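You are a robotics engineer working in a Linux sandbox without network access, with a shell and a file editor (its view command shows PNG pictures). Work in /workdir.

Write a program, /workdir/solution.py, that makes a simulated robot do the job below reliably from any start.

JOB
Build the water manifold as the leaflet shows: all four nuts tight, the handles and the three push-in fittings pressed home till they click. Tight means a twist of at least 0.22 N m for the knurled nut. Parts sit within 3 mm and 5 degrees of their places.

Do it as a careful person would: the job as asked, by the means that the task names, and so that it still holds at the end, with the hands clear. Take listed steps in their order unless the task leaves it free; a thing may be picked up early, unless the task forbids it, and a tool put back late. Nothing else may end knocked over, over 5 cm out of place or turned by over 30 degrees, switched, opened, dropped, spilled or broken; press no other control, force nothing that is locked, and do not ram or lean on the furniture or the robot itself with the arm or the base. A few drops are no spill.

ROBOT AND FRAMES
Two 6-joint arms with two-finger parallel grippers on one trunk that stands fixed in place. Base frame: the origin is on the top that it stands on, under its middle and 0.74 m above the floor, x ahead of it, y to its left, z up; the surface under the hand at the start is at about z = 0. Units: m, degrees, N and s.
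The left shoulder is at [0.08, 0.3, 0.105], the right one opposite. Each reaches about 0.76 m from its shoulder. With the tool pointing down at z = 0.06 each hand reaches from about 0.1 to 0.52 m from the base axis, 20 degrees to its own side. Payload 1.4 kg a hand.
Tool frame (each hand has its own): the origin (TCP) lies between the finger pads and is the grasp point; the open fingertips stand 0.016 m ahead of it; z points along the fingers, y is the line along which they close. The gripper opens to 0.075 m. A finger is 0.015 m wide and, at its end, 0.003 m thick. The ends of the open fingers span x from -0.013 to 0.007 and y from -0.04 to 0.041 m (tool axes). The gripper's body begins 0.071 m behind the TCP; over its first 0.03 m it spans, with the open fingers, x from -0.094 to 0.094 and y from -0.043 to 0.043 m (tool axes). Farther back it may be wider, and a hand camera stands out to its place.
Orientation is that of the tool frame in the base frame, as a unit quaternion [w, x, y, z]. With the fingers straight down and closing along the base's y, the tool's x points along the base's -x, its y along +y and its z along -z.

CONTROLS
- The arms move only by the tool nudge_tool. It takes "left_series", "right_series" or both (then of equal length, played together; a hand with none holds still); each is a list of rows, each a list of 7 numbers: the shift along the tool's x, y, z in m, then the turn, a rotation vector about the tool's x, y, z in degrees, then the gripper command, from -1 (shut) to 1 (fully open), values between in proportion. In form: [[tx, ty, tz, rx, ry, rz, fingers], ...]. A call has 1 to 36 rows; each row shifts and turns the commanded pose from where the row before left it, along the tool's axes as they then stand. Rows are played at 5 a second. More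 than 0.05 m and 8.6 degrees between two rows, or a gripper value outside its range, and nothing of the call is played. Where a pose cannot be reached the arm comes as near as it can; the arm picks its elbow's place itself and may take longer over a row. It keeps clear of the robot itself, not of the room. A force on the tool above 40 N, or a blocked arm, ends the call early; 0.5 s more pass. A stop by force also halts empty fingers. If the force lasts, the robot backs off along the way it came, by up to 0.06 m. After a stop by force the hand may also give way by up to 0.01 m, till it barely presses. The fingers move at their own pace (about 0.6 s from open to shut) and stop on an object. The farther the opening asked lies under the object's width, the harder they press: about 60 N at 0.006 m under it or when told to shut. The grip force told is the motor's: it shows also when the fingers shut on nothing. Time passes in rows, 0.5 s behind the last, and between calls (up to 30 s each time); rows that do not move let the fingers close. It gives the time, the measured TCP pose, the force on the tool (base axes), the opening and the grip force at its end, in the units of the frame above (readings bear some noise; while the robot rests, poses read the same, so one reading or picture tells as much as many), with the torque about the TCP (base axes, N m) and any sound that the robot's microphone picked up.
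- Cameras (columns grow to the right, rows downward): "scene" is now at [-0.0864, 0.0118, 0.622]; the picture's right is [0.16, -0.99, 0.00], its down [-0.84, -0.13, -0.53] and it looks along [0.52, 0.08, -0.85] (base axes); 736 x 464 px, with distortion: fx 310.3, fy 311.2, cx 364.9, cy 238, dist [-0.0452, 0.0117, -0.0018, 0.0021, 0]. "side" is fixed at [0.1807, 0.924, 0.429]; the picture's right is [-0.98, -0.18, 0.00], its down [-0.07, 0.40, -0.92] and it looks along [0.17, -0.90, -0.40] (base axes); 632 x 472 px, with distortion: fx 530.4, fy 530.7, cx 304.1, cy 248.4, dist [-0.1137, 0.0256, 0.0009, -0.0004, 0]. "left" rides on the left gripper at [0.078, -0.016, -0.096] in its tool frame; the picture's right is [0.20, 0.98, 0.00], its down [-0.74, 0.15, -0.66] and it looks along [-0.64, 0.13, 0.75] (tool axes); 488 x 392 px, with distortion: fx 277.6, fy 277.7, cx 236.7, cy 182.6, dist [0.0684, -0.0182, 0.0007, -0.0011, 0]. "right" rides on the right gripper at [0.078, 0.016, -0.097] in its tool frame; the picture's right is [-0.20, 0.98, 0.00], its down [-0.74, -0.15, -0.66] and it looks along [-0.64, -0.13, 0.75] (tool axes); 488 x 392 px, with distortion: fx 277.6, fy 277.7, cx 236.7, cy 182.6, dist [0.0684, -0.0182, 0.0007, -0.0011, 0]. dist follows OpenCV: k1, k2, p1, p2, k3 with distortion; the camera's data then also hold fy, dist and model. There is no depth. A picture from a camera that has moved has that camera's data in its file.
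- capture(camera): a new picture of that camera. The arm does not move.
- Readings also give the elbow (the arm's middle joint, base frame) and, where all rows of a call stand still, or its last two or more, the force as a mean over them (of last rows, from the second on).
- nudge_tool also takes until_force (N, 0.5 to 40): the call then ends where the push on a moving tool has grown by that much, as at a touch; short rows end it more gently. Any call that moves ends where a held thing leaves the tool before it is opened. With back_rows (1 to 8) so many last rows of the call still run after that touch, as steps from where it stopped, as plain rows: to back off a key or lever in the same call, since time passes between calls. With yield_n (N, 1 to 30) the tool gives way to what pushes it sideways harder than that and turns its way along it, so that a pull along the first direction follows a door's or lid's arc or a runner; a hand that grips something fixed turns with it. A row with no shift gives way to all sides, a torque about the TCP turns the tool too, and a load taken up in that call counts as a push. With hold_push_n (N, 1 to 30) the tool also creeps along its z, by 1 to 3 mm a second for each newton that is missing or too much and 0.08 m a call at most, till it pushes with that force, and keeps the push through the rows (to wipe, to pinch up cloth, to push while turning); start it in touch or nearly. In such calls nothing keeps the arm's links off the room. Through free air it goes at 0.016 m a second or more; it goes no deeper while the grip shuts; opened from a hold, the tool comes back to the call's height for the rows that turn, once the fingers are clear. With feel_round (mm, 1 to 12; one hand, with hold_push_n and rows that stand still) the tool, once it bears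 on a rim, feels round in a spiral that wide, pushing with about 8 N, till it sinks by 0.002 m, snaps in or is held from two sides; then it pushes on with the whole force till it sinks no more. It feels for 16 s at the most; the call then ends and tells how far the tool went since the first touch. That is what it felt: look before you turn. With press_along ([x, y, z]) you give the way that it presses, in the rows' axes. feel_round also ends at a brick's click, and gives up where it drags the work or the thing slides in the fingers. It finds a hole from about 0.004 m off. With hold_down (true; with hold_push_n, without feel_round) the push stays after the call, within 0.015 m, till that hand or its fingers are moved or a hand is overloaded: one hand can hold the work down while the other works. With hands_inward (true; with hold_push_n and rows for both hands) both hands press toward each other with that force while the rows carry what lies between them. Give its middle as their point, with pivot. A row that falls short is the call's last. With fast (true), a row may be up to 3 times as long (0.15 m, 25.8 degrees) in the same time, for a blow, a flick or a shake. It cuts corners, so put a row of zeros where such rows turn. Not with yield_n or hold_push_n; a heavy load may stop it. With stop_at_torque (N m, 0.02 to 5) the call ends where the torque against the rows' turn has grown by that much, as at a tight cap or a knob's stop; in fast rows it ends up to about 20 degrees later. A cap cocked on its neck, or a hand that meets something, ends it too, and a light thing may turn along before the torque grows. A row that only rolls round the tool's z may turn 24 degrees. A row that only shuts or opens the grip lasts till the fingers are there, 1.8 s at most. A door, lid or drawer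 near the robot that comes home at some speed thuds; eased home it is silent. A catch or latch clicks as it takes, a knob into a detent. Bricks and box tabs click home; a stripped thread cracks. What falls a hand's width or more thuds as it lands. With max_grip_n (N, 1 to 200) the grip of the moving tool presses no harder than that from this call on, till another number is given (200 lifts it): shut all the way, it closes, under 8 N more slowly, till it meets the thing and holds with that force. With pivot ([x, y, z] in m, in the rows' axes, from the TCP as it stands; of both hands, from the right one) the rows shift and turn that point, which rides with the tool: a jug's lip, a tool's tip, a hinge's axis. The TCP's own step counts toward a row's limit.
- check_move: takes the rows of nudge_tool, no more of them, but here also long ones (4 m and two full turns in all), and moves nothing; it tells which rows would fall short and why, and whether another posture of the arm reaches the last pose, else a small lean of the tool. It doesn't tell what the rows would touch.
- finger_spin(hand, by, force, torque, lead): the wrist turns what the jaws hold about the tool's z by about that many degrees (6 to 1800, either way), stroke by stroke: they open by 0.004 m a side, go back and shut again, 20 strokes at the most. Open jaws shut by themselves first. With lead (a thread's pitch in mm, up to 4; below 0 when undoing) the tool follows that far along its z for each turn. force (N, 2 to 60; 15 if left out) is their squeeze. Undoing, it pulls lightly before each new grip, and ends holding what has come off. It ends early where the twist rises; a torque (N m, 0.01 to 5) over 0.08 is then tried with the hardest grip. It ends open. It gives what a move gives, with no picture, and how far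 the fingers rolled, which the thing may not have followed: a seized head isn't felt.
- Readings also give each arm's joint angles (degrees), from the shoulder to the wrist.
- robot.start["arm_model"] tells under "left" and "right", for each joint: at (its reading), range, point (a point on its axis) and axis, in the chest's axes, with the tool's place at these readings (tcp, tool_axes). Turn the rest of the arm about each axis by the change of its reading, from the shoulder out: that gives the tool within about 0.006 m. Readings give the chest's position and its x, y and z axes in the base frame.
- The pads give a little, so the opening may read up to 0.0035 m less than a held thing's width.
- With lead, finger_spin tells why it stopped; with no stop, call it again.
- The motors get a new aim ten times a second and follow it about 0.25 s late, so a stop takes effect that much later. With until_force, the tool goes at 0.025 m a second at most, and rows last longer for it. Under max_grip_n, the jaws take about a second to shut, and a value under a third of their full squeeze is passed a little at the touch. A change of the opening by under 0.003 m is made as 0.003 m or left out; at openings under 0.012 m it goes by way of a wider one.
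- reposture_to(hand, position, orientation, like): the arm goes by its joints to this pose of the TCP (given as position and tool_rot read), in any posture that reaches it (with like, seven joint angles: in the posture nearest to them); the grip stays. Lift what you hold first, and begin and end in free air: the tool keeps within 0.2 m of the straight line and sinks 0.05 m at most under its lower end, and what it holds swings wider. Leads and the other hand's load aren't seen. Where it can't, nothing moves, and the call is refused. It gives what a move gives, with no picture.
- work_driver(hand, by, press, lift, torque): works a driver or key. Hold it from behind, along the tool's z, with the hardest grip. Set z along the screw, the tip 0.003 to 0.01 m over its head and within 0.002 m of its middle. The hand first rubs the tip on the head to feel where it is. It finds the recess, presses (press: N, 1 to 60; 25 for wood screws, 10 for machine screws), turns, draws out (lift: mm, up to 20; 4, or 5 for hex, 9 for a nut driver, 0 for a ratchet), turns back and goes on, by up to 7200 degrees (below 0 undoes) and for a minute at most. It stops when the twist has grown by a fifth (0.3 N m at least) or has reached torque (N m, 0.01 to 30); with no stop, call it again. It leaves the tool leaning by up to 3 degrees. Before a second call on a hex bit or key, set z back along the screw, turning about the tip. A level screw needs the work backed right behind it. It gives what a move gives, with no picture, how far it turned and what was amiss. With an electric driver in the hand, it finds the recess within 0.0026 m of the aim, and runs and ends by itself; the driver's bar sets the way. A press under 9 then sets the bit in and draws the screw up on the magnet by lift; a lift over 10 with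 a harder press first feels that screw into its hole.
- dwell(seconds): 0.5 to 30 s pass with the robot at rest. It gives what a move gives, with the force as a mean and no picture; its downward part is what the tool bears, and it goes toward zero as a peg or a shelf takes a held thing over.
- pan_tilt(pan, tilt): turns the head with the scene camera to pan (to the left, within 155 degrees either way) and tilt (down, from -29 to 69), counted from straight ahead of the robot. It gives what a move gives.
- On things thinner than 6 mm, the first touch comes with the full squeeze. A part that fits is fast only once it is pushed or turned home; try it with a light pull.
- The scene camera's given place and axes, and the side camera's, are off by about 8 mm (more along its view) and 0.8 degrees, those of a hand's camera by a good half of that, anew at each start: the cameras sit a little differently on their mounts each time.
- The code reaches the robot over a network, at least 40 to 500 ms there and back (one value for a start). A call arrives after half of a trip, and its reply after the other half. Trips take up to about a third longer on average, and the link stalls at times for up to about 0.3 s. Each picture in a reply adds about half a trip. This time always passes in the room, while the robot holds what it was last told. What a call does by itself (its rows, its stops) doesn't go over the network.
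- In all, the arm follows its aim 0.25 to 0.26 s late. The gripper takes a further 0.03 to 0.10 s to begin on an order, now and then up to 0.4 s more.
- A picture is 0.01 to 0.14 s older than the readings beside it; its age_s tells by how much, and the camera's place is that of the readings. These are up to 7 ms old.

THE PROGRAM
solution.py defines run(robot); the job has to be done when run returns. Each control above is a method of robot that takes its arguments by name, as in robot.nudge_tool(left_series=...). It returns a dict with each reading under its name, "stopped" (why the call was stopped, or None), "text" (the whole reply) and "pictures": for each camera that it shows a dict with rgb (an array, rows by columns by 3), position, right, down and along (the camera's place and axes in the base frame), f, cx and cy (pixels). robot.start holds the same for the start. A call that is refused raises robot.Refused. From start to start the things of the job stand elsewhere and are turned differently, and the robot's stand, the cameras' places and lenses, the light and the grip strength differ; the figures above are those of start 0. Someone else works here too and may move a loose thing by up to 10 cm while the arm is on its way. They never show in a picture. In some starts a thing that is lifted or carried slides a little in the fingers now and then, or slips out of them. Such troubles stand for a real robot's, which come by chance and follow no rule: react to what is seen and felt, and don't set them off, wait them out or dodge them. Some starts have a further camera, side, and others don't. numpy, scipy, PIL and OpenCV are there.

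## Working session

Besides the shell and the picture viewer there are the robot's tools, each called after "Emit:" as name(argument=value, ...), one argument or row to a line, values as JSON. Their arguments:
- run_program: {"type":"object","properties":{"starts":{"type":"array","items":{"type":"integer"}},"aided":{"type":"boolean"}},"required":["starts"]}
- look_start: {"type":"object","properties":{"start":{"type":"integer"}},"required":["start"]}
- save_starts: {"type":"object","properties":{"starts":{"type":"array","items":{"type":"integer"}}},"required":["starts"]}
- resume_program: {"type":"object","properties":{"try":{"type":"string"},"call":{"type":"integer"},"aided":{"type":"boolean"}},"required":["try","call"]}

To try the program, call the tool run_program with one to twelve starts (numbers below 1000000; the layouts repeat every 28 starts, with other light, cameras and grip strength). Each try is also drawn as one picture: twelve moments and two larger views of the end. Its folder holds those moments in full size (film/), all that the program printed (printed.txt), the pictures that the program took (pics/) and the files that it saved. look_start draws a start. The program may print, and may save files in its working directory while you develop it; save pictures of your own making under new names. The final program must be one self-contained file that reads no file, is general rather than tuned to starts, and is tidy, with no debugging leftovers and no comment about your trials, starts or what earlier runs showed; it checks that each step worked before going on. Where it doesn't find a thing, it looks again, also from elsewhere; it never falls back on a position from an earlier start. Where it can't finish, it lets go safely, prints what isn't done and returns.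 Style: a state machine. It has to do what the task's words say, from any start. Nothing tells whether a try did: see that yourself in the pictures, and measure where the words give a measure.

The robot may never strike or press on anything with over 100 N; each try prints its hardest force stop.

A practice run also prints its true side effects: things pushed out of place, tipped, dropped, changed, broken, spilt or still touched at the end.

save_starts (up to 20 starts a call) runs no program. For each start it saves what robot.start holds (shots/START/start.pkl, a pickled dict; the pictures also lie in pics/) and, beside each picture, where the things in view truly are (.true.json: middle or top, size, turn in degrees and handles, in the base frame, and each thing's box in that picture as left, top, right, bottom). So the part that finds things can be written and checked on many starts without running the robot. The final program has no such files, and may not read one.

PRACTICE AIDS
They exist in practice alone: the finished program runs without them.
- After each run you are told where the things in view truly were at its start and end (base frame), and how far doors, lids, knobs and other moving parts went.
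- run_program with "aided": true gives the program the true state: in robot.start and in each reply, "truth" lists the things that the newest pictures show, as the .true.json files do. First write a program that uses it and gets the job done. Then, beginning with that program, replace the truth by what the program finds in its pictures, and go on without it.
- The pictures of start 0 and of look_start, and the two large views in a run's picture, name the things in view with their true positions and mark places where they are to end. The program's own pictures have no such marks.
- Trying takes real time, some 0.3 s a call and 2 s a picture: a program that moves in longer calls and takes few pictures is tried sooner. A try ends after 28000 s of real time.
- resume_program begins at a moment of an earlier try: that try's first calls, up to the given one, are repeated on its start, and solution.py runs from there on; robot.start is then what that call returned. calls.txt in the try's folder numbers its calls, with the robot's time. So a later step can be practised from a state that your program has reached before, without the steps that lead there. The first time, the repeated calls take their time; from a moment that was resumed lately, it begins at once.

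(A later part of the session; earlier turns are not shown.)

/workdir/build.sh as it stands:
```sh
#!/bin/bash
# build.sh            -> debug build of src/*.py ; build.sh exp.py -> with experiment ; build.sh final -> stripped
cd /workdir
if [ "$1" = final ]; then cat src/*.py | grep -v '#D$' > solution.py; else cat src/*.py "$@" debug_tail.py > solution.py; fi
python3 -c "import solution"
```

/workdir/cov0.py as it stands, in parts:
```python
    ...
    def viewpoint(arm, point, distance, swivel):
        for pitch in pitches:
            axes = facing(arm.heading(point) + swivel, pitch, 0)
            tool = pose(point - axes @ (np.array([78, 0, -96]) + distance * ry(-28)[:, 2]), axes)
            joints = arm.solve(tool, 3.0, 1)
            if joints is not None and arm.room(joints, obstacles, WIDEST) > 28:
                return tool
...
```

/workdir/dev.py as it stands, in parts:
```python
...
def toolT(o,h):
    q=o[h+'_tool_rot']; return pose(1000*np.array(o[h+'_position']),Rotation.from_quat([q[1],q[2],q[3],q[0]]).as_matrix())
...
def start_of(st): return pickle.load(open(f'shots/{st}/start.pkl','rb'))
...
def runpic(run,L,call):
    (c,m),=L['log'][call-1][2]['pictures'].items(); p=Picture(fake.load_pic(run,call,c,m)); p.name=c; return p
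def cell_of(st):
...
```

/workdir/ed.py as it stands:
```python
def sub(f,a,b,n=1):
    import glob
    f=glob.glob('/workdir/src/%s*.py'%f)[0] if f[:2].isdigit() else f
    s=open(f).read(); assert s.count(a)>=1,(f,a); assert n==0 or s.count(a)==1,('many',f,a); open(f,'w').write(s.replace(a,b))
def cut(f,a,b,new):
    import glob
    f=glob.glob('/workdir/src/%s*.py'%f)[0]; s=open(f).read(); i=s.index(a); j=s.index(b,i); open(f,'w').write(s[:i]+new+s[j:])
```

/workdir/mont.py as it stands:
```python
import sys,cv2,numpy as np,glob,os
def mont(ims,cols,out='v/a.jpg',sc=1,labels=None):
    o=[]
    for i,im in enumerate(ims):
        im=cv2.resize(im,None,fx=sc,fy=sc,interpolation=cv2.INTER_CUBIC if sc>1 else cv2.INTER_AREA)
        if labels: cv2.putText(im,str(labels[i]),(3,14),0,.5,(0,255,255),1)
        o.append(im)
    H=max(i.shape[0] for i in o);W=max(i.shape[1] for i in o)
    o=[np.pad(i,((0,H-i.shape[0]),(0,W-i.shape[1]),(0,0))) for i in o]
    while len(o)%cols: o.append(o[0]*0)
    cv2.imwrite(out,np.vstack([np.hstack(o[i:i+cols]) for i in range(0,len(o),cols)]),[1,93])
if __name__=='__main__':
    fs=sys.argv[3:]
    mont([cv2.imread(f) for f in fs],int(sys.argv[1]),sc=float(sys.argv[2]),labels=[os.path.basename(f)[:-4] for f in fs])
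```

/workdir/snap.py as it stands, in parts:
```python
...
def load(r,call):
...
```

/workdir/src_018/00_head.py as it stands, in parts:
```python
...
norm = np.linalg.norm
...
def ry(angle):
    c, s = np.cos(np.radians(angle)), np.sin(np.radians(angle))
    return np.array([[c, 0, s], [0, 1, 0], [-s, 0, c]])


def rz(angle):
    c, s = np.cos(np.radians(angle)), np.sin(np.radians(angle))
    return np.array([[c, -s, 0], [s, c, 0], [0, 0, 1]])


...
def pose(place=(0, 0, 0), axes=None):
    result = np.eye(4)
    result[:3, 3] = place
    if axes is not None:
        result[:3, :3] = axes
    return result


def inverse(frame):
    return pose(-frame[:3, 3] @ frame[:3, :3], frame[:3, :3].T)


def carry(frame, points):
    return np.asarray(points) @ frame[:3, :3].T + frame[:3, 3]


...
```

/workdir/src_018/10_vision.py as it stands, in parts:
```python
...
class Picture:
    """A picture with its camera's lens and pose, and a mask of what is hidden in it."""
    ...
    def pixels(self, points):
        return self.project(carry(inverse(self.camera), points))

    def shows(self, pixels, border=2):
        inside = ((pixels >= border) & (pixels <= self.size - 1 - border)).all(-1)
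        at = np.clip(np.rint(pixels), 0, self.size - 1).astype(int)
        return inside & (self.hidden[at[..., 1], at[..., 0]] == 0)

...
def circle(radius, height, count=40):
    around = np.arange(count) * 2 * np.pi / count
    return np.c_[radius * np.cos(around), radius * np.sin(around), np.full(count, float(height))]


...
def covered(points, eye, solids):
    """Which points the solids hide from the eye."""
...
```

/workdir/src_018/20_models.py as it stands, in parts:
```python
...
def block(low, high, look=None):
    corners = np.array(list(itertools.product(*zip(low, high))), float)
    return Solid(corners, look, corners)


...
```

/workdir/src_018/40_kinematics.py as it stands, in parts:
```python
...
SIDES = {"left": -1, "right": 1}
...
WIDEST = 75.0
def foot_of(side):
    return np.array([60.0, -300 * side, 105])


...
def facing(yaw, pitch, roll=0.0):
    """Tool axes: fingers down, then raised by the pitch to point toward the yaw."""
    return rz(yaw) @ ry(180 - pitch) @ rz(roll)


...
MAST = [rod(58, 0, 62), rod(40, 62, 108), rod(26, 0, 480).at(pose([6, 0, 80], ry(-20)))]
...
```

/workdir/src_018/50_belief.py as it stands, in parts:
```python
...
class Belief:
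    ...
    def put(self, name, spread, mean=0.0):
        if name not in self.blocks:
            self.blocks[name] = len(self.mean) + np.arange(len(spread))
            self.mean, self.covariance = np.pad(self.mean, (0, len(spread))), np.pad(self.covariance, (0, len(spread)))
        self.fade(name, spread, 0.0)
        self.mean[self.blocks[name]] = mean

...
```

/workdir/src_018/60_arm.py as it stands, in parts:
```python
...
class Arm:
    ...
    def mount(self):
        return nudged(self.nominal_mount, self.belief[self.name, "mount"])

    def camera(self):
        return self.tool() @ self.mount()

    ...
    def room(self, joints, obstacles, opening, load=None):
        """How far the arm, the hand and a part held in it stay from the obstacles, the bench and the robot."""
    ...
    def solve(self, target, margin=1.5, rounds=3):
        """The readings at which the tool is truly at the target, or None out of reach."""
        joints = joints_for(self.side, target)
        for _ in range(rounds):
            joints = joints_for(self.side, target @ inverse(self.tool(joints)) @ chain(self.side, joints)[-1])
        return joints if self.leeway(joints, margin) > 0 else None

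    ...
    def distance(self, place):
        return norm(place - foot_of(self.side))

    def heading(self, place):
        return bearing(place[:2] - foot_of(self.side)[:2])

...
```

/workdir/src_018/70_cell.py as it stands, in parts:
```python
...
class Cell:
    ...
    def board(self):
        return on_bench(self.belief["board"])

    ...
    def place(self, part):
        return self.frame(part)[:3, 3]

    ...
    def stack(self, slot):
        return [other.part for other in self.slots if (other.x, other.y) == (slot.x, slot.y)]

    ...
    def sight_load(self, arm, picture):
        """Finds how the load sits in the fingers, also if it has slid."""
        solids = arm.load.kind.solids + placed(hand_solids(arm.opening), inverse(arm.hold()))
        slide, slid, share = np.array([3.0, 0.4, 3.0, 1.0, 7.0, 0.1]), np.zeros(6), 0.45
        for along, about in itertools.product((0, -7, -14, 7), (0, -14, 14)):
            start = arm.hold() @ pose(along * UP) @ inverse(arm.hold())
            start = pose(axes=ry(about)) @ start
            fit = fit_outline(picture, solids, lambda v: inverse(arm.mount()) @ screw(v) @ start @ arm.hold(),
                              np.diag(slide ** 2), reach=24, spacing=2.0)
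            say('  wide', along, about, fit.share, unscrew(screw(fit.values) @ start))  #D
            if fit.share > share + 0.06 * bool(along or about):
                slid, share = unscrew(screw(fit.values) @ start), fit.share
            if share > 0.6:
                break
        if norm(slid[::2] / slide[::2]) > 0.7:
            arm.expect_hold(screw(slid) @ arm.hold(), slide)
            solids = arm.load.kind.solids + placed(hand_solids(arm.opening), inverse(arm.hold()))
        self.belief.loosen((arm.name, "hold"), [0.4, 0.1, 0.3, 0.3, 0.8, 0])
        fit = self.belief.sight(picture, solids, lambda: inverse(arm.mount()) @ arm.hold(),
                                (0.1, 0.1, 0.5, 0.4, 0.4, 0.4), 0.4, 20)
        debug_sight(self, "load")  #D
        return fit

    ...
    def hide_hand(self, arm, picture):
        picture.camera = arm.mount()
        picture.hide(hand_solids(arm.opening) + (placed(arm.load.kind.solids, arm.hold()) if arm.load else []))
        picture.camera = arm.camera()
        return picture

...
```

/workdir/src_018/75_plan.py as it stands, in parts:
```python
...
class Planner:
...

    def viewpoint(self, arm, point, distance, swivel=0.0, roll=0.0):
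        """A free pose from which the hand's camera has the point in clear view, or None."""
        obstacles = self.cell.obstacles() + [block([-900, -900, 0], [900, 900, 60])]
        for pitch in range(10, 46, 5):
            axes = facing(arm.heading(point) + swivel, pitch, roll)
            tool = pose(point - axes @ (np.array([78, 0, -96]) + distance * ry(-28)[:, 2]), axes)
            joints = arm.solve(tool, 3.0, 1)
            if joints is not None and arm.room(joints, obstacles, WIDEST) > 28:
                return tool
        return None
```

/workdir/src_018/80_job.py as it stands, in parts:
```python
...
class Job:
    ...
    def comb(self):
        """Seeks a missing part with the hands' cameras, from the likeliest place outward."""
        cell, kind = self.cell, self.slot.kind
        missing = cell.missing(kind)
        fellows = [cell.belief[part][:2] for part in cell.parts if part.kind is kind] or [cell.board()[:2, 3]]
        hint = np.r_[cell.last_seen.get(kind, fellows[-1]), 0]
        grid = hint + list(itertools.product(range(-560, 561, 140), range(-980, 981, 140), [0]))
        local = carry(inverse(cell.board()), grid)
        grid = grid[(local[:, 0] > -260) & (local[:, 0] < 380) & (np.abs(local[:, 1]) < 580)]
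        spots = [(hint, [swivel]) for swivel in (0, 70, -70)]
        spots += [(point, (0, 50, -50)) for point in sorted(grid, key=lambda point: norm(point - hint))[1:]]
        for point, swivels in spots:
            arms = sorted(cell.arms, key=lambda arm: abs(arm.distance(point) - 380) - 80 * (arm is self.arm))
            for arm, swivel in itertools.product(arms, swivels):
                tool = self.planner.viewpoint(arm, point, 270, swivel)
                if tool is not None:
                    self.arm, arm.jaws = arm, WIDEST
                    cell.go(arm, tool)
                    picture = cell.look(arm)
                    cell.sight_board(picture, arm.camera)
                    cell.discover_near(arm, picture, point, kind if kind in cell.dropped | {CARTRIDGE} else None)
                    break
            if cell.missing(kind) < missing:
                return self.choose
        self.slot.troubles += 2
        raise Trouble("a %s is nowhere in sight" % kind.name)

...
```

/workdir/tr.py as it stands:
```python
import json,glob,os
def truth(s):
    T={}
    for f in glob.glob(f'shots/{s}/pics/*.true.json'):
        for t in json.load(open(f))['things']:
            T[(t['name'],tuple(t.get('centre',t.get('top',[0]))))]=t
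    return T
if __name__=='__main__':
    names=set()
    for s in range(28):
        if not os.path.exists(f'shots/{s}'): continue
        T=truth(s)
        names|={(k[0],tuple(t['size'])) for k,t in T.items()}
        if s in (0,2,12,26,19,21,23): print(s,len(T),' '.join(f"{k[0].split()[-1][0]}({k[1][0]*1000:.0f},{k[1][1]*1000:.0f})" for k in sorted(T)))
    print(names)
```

View /workdir/v/a.jpg

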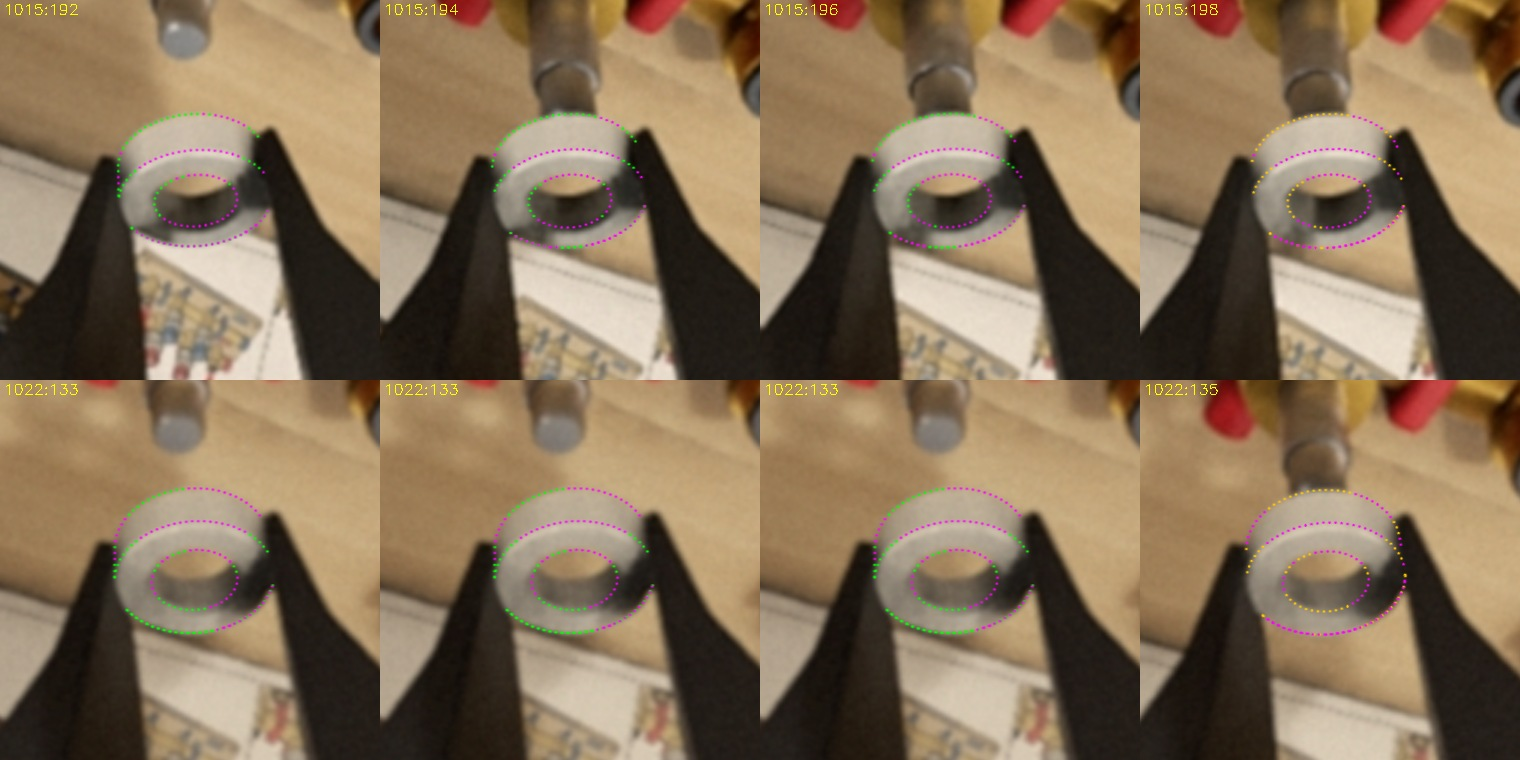

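```bash
cd /workdir && python3 - <<'EOF'
from ed import *
sub('70',"(0.1, 0.1, 0.5, 0.4, 0.4, 0.4), 0.4, 20)","(0.1, 0.1, 0.5, 0.4, 0.4, 0.4), 0.35, 20)")
sub('75','''    def viewpoint(self, arm, point, distance, swivel=0.0, roll=0.0):
        """A free pose from which the hand's camera has the point in clear view, or None."""
        obstacles = self.cell.obstacles() + [block([-900, -900, 0], [900, 900, 60])]
        for pitch in range(10, 46, 5):
            axes = facing(arm.heading(point) + swivel, pitch, roll)
            tool = pose(point - axes @ (np.array([78, 0, -96]) + distance * ry(-28)[:, 2]), axes)
            joints = arm.solve(tool, 3.0, 1)
            if joints is not None and arm.room(joints, obstacles, WIDEST) > 28:
                return tool
        return None
''','''    def viewpoint(self, arm, point, distance, swivel=0.0, roll=0.0, steep=False):
        """A free pose from which the hand's camera has the point in clear view, or None.
        A steep view is for a point close to the arm's own foot."""
        obstacles = self.cell.obstacles() + [block([-900, -900, 0], [900, 900, 60])]
        pitches, least = (range(-15, 1, 5), 14) if steep else (range(10, 46, 5), 28)
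        for pitch in pitches:
            axes = facing(arm.heading(point) + swivel, pitch, roll)
            tool = pose(point - axes @ (np.array([78, 0, -96]) + distance * ry(-28)[:, 2]), axes)
            joints = arm.solve(tool, 3.0, 1)
            if joints is not None and arm.room(joints, obstacles, WIDEST) > least:
                return tool
        return None

    def search_spots(self, hint):
        """The points of a search, each with the ways to view it: the hint from three sides, the bench round it,
        the places that the arms' feet hide from the head, and the rest of the bench."""
        grid = hint + list(itertools.product(range(-560, 561, 140), range(-980, 981, 140), [0]))
        local = carry(inverse(self.cell.board()), grid)
        grid = grid[(local[:, 0] > -260) & (local[:, 0] < 380) & (np.abs(local[:, 1]) < 580)]
        feet = [foot_of(side) * [1, 1, 0] + 170 * rz(-side * heading)[:, 0]
                for side in SIDES.values() for heading in (20, 70)]
        grid, feet = (sorted(points, key=lambda point: norm(point - hint)) for points in (grid, feet))
        bench = [(point, [dict(distance=270, swivel=swivel) for swivel in (0, 50, -50)]) for point in grid[1:]]
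        return ([(hint, [dict(distance=270, swivel=swivel)]) for swivel in (0, 70, -70)] + bench[:8]
                + [(point, [dict(distance=230, steep=True)]) for point in feet] + bench[8:])
''')
sub('80','''        hint = np.r_[cell.last_seen.get(kind, fellows[-1]), 0]
        grid = hint + list(itertools.product(range(-560, 561, 140), range(-980, 981, 140), [0]))
        local = carry(inverse(cell.board()), grid)
        grid = grid[(local[:, 0] > -260) & (local[:, 0] < 380) & (np.abs(local[:, 1]) < 580)]
        spots = [(hint, [swivel]) for swivel in (0, 70, -70)]
        spots += [(point, (0, 50, -50)) for point in sorted(grid, key=lambda point: norm(point - hint))[1:]]
        for point, swivels in spots:
            arms = sorted(cell.arms, key=lambda arm: abs(arm.distance(point) - 380) - 80 * (arm is self.arm))
            for arm, swivel in itertools.product(arms, swivels):
                tool = self.planner.viewpoint(arm, point, 270, swivel)
''','''        for point, views in self.planner.search_spots(np.r_[cell.last_seen.get(kind, fellows[-1]), 0]):
            arms = sorted(cell.arms, key=lambda arm: abs(arm.distance(point) - 380) - 80 * (arm is self.arm))
            for arm, view in itertools.product(arms, views):
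                tool = self.planner.viewpoint(arm, point, **view)
''')
EOF
cat > cov2.py <<'EOF'
from dev import *
ims=[];lab=[]
rng=np.random.default_rng(1)
for st,hint in ((27,[560,435,0]),(7,[145,243,0]),(19,[330,-340,0]),(2,[300,100,0]),(26,[150,400,0]),(12,[420,-50,0])):
    cell=cell_of(st); planner=Planner(cell); s=start_of(st); pics={}
    for arm in cell.arms:
        p=Picture(s['pictures'][arm.name]); arm.nominal_mount=inverse(toolT(s,arm.name))@p.given; cell.hide_hand(arm,p); pics[arm.name]=p
        sd=np.array([.8,.8,.7,2.4,2.4,2.6]); cell.belief.put((arm.name,'offsets'),sd,rng.normal(size=6)*sd)
    G=np.stack(np.meshgrid(np.arange(-100,700,10.),np.arange(-600,600,10.),indexing='ij'),-1)
    P=np.dstack([G,np.full(G.shape[:2],15.)]); cov=np.zeros(G.shape[:2]); miss=[]; n=0
    for point,views in planner.search_spots(np.array(hint,float)):
        arms = sorted(cell.arms, key=lambda arm: abs(arm.distance(point) - 380))
        for arm,view in itertools.product(arms,views):
            tool=planner.viewpoint(arm,point,**view)
            if tool is not None:
                if view.get('steep'): print(st,arm.name,point.round(),arm.solve(tool).round(),tool[:3,3].round(),cell.belief[arm.name,'offsets'][3].round(1))
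                pic=pics[arm.name]; pic.camera=tool@arm.mount()
                px=pic.pixels(P); ok=pic.shows(px)&(px>30).all(-1)&(px<pic.size-30).all(-1)&(norm(P-pic.camera[:3,3],axis=-1)<420)&(np.abs(P-point).max(-1)<160)
                sc=cell.leaflet+MAST+[s for a in cell.arms for s in a.base[:1]]
                idx=np.where(ok); ok[idx]=~covered(P[idx]+[0,0,10],pic.camera[:3,3],sc); cov+=ok; n+=1; break
        else:
            miss.append(point)
            if views[0].get('steep'): print(st,'MISS',point.round())
    im=cv2.resize((np.clip(cov,0,3)*80).astype(np.uint8)[::-1,::-1],None,fx=4,fy=4,interpolation=cv2.INTER_NEAREST); im=cv2.cvtColor(im,cv2.COLOR_GRAY2BGR)
    f=lambda p:(int((600-p[1])*.4),int((700-p[0])*.4))
    for m in miss: cv2.circle(im,f(m),3,(0,0,255),-1)
    for q in cell.parts: cv2.circle(im,f(cell.place(q)),3,(0,160,0),-1)
    for y in (300,-300): cv2.circle(im,f((60,y)),20,(255,0,0),1)
    ims.append(im); lab.append('%d: %d views'%(st,n))
mont(ims,3,labels=lab)
EOF
python3 cov2.py
```

```text
27 left [220. 358.   0.] [-20.   3. 109.  85.  88.  -1.] [219. 358. 111.] -3.1
27 left [118. 460.   0.] [-68.   2. 110.  85.  87.   1.] [118. 459. 111.] -3.1
27 right [ 220. -358.    0.] [-20.  -0. 112.  82.  90.  -2.] [ 219. -358.  111.] 0.7
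27 right [ 118. -460.    0.] [-71.   0. 111.  82.  90.  -2.] [ 118. -459.  111.] 0.7
7 left [220. 358.   0.] [-21.   0. 112.  82.  90.  -0.] [219. 358. 111.] 1.4
7 left [118. 460.   0.] [-71.   1. 110.  82.  90.  -1.] [118. 459. 111.] 1.4
7 right [ 220. -358.    0.] [-21.   2. 110.  84.  87.  -5.] [ 219. -358.  111.] -0.7
7 right [ 118. -460.    0.] [-70.   3. 109.  84.  87.  -3.] [ 118. -459.  111.] -0.7
19 right [ 220. -358.    0.] [-22. -10. 118.  78.  88.  -2.] [ 209. -354.  111.] 4.9
19 right [ 118. -460.    0.] [-76.  -1. 112.  80.  89.  -5.] [ 118. -459.  111.] 4.9
19 left [220. 358.   0.] [-21.  -3. 112.  83.  90.  -3.] [209. 354. 111.] -1.0
19 left [118. 460.   0.] [-68.  -1. 111.  83.  90.  -1.] [114. 449. 111.] -1.0
2 left [220. 358.   0.] [-19.   1. 110.  84.  93.   3.] [219. 358. 111.] 0.3
2 left [118. 460.   0.] [-70.   1. 111.  84.  93.   2.] [118. 459. 111.] 0.3
2 right [ 220. -358.    0.] [-20.   1. 110.  84.  90.   1.] [ 219. -358.  111.] 0.2
2 right [ 118. -460.    0.] [-70.   2. 110.  84.  90.   1.] [ 118. -459.  111.] 0.2
26 left [118. 460.   0.] [-69.   1. 111.  83.  88.   3.] [118. 459. 111.] -2.0
26 left [220. 358.   0.] [-21.   2. 110.  84.  88.   1.] [219. 358. 111.] -2.0
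26 right [ 220. -358.    0.] [-18.   0. 111.  84.  92.   3.] [ 219. -358.  111.] -0.0
26 right [ 118. -460.    0.] [-70.  -1. 113.  84.  93.   1.] [ 118. -459.  111.] -0.0
12 right [ 220. -358.    0.] [-22.   1. 111.  83.  87.  -1.] [ 219. -358.  111.] 0.6
12 left [220. 358.   0.] [-19.  -3. 114.  82.  89.   2.] [209. 354. 111.] -2.7
12 right [ 118. -460.    0.] [-70.   2. 110.  83.  87.   1.] [ 118. -459.  111.] 0.6
12 left [118. 460.   0.] [-67.  -5. 115.  82.  89.   4.] [114. 449. 111.] -2.7
```

View /workdir/v/a.jpg

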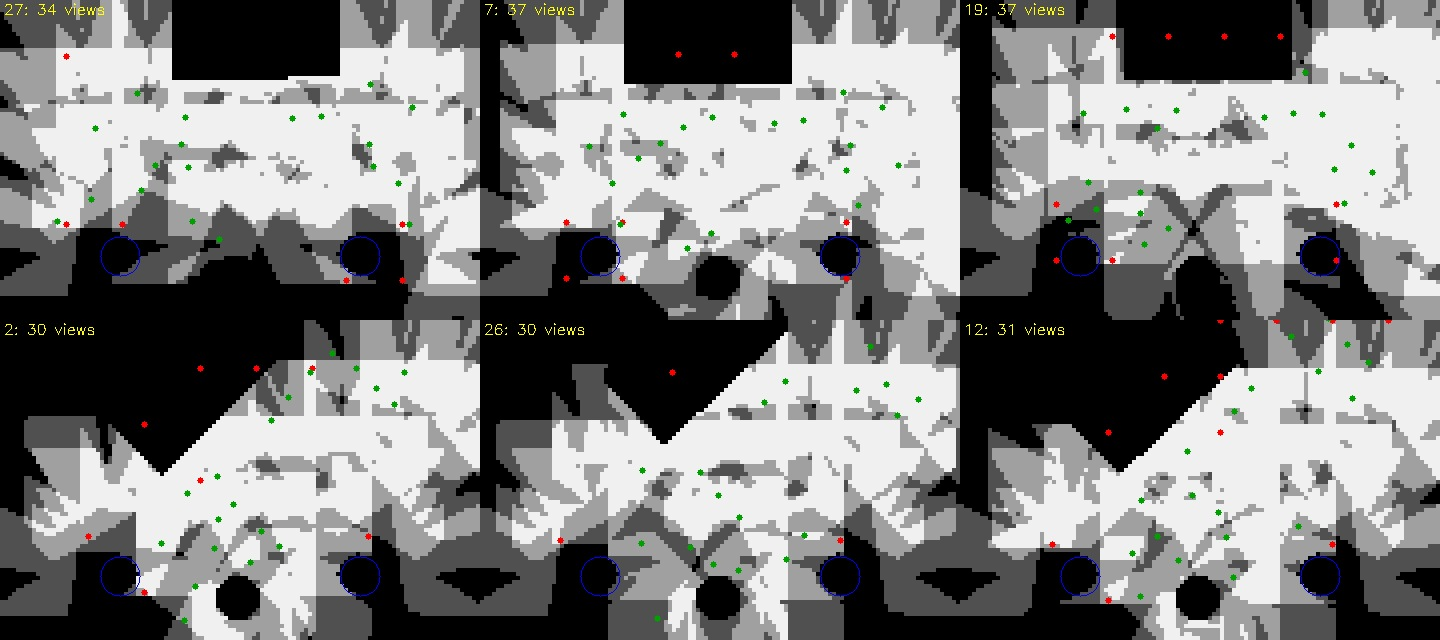

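```bash
cd /workdir && python3 - <<'EOF'
import json,glob,numpy as np
f=sorted(glob.glob('shots/0/pics/*.true.json')); d=json.load(open(f[0])); print(type(d)); print(json.dumps(d)[:500])
EOF
```

```text
<class 'dict'>
{"time_s": 0.0, "things": [{"name": "valve cartridge", "centre": [0.395, 0.151, 0.033], "size": [0.028, 0.028, 0.066], "yaw": -92.0, "tilt": 0, "foot_top_z": [0.0, 0.066], "box": [-32, 25, 41, 85]}, {"name": "packing ring", "centre": [0.162, 0.099, 0.005], "size": [0.027, 0.027, 0.009], "yaw": -66.0, "tilt": 0, "foot_top_z": [0.0, 0.009]}, {"name": "valve cartridge", "centre": [0.379, -0.336, 0.033], "size": [0.028, 0.028, 0.066], "yaw": -101.0, "tilt": 0, "foot_top_z": [0.0, 0.066]}, {"name": "
```

```bash
cd /workdir && python3 - <<'EOF'
import json,glob,numpy as np,collections
own=('valve cartridge','packing ring','nut','handle','vent','gauge','arrester','manifold')
names=collections.Counter()
for st in range(28):
    T={}
    for f in glob.glob(f'shots/{st}/pics/*.true.json'):
        for t in json.load(open(f))['things']:
            c=t.get('centre') or t.get('top'); 
            if c is None: continue
            T[t['name'],tuple(c)]=t
    for (n,c),t in T.items():
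        if any(o in n for o in own): continue
        s=t.get('size',[0,0,0]); a=np.radians(t.get('yaw',0) or 0); R=np.array([[np.cos(a),np.sin(a)],[-np.sin(a),np.cos(a)]])
        for p in ((.118,.46),(.118,-.46),(.22,.358),(.22,-.358)):
            d=np.linalg.norm(np.maximum(np.abs(R@(np.array(p)-c[:2]))-np.array(s[:2])/2,0))
            top=t.get('foot_top_z',[0,c[2]])[1]
            if d<.14 and top>.04: print(st,n,c,s,'top',top,'d %.3f'%d,p)
EOF
```

```text
(no output)
```

```bash
cd /workdir && ./build.sh && timeout 560 python3 dry.py 7 19 27 2>&1 | tail -12 | cut -c1-200; rm -rf src_019; cp -r src src_019
```

```text
7: t1504 n434 p135 cpu43 lack[] r10 r10 l10 r10 l10 r10 r15 l15(6) r10 l10 l15 r10 r10 r10 l-10F(9) r10 l10 r10 r10 left0110-110 right0110-110
19 of 19 parts are fitted and seen to be home; 18 have clicked; the nuts took 0.50, 0.50, 0.50, 0.50 N m.
19: t1607 n465 p146 cpu46 lack[] r10 r10 l10 l15 r10 r10 r10 l10 r10 l10 r10 l15 r25 r0F r10 l10 l-10F(11) r10 l10 r10 r10 left0110-110 right0110-110
19 of 19 parts are fitted and seen to be home; 19 have clicked; the nuts took 0.50, 0.50, 0.50, 0.50 N m.
27: t1529 n438 p136 cpu38 lack[] l10 r10 r10 l15 r10 l10 r10 r10 r10 l15 l10 r10 r10 r10 l10 l20 l10 r10 r10 left0110-110 right0110-110
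19 of 19 parts are fitted and seen to be home; 19 have clicked; the nuts took 0.50, 0.50, 0.50, 0.50 N m.
```

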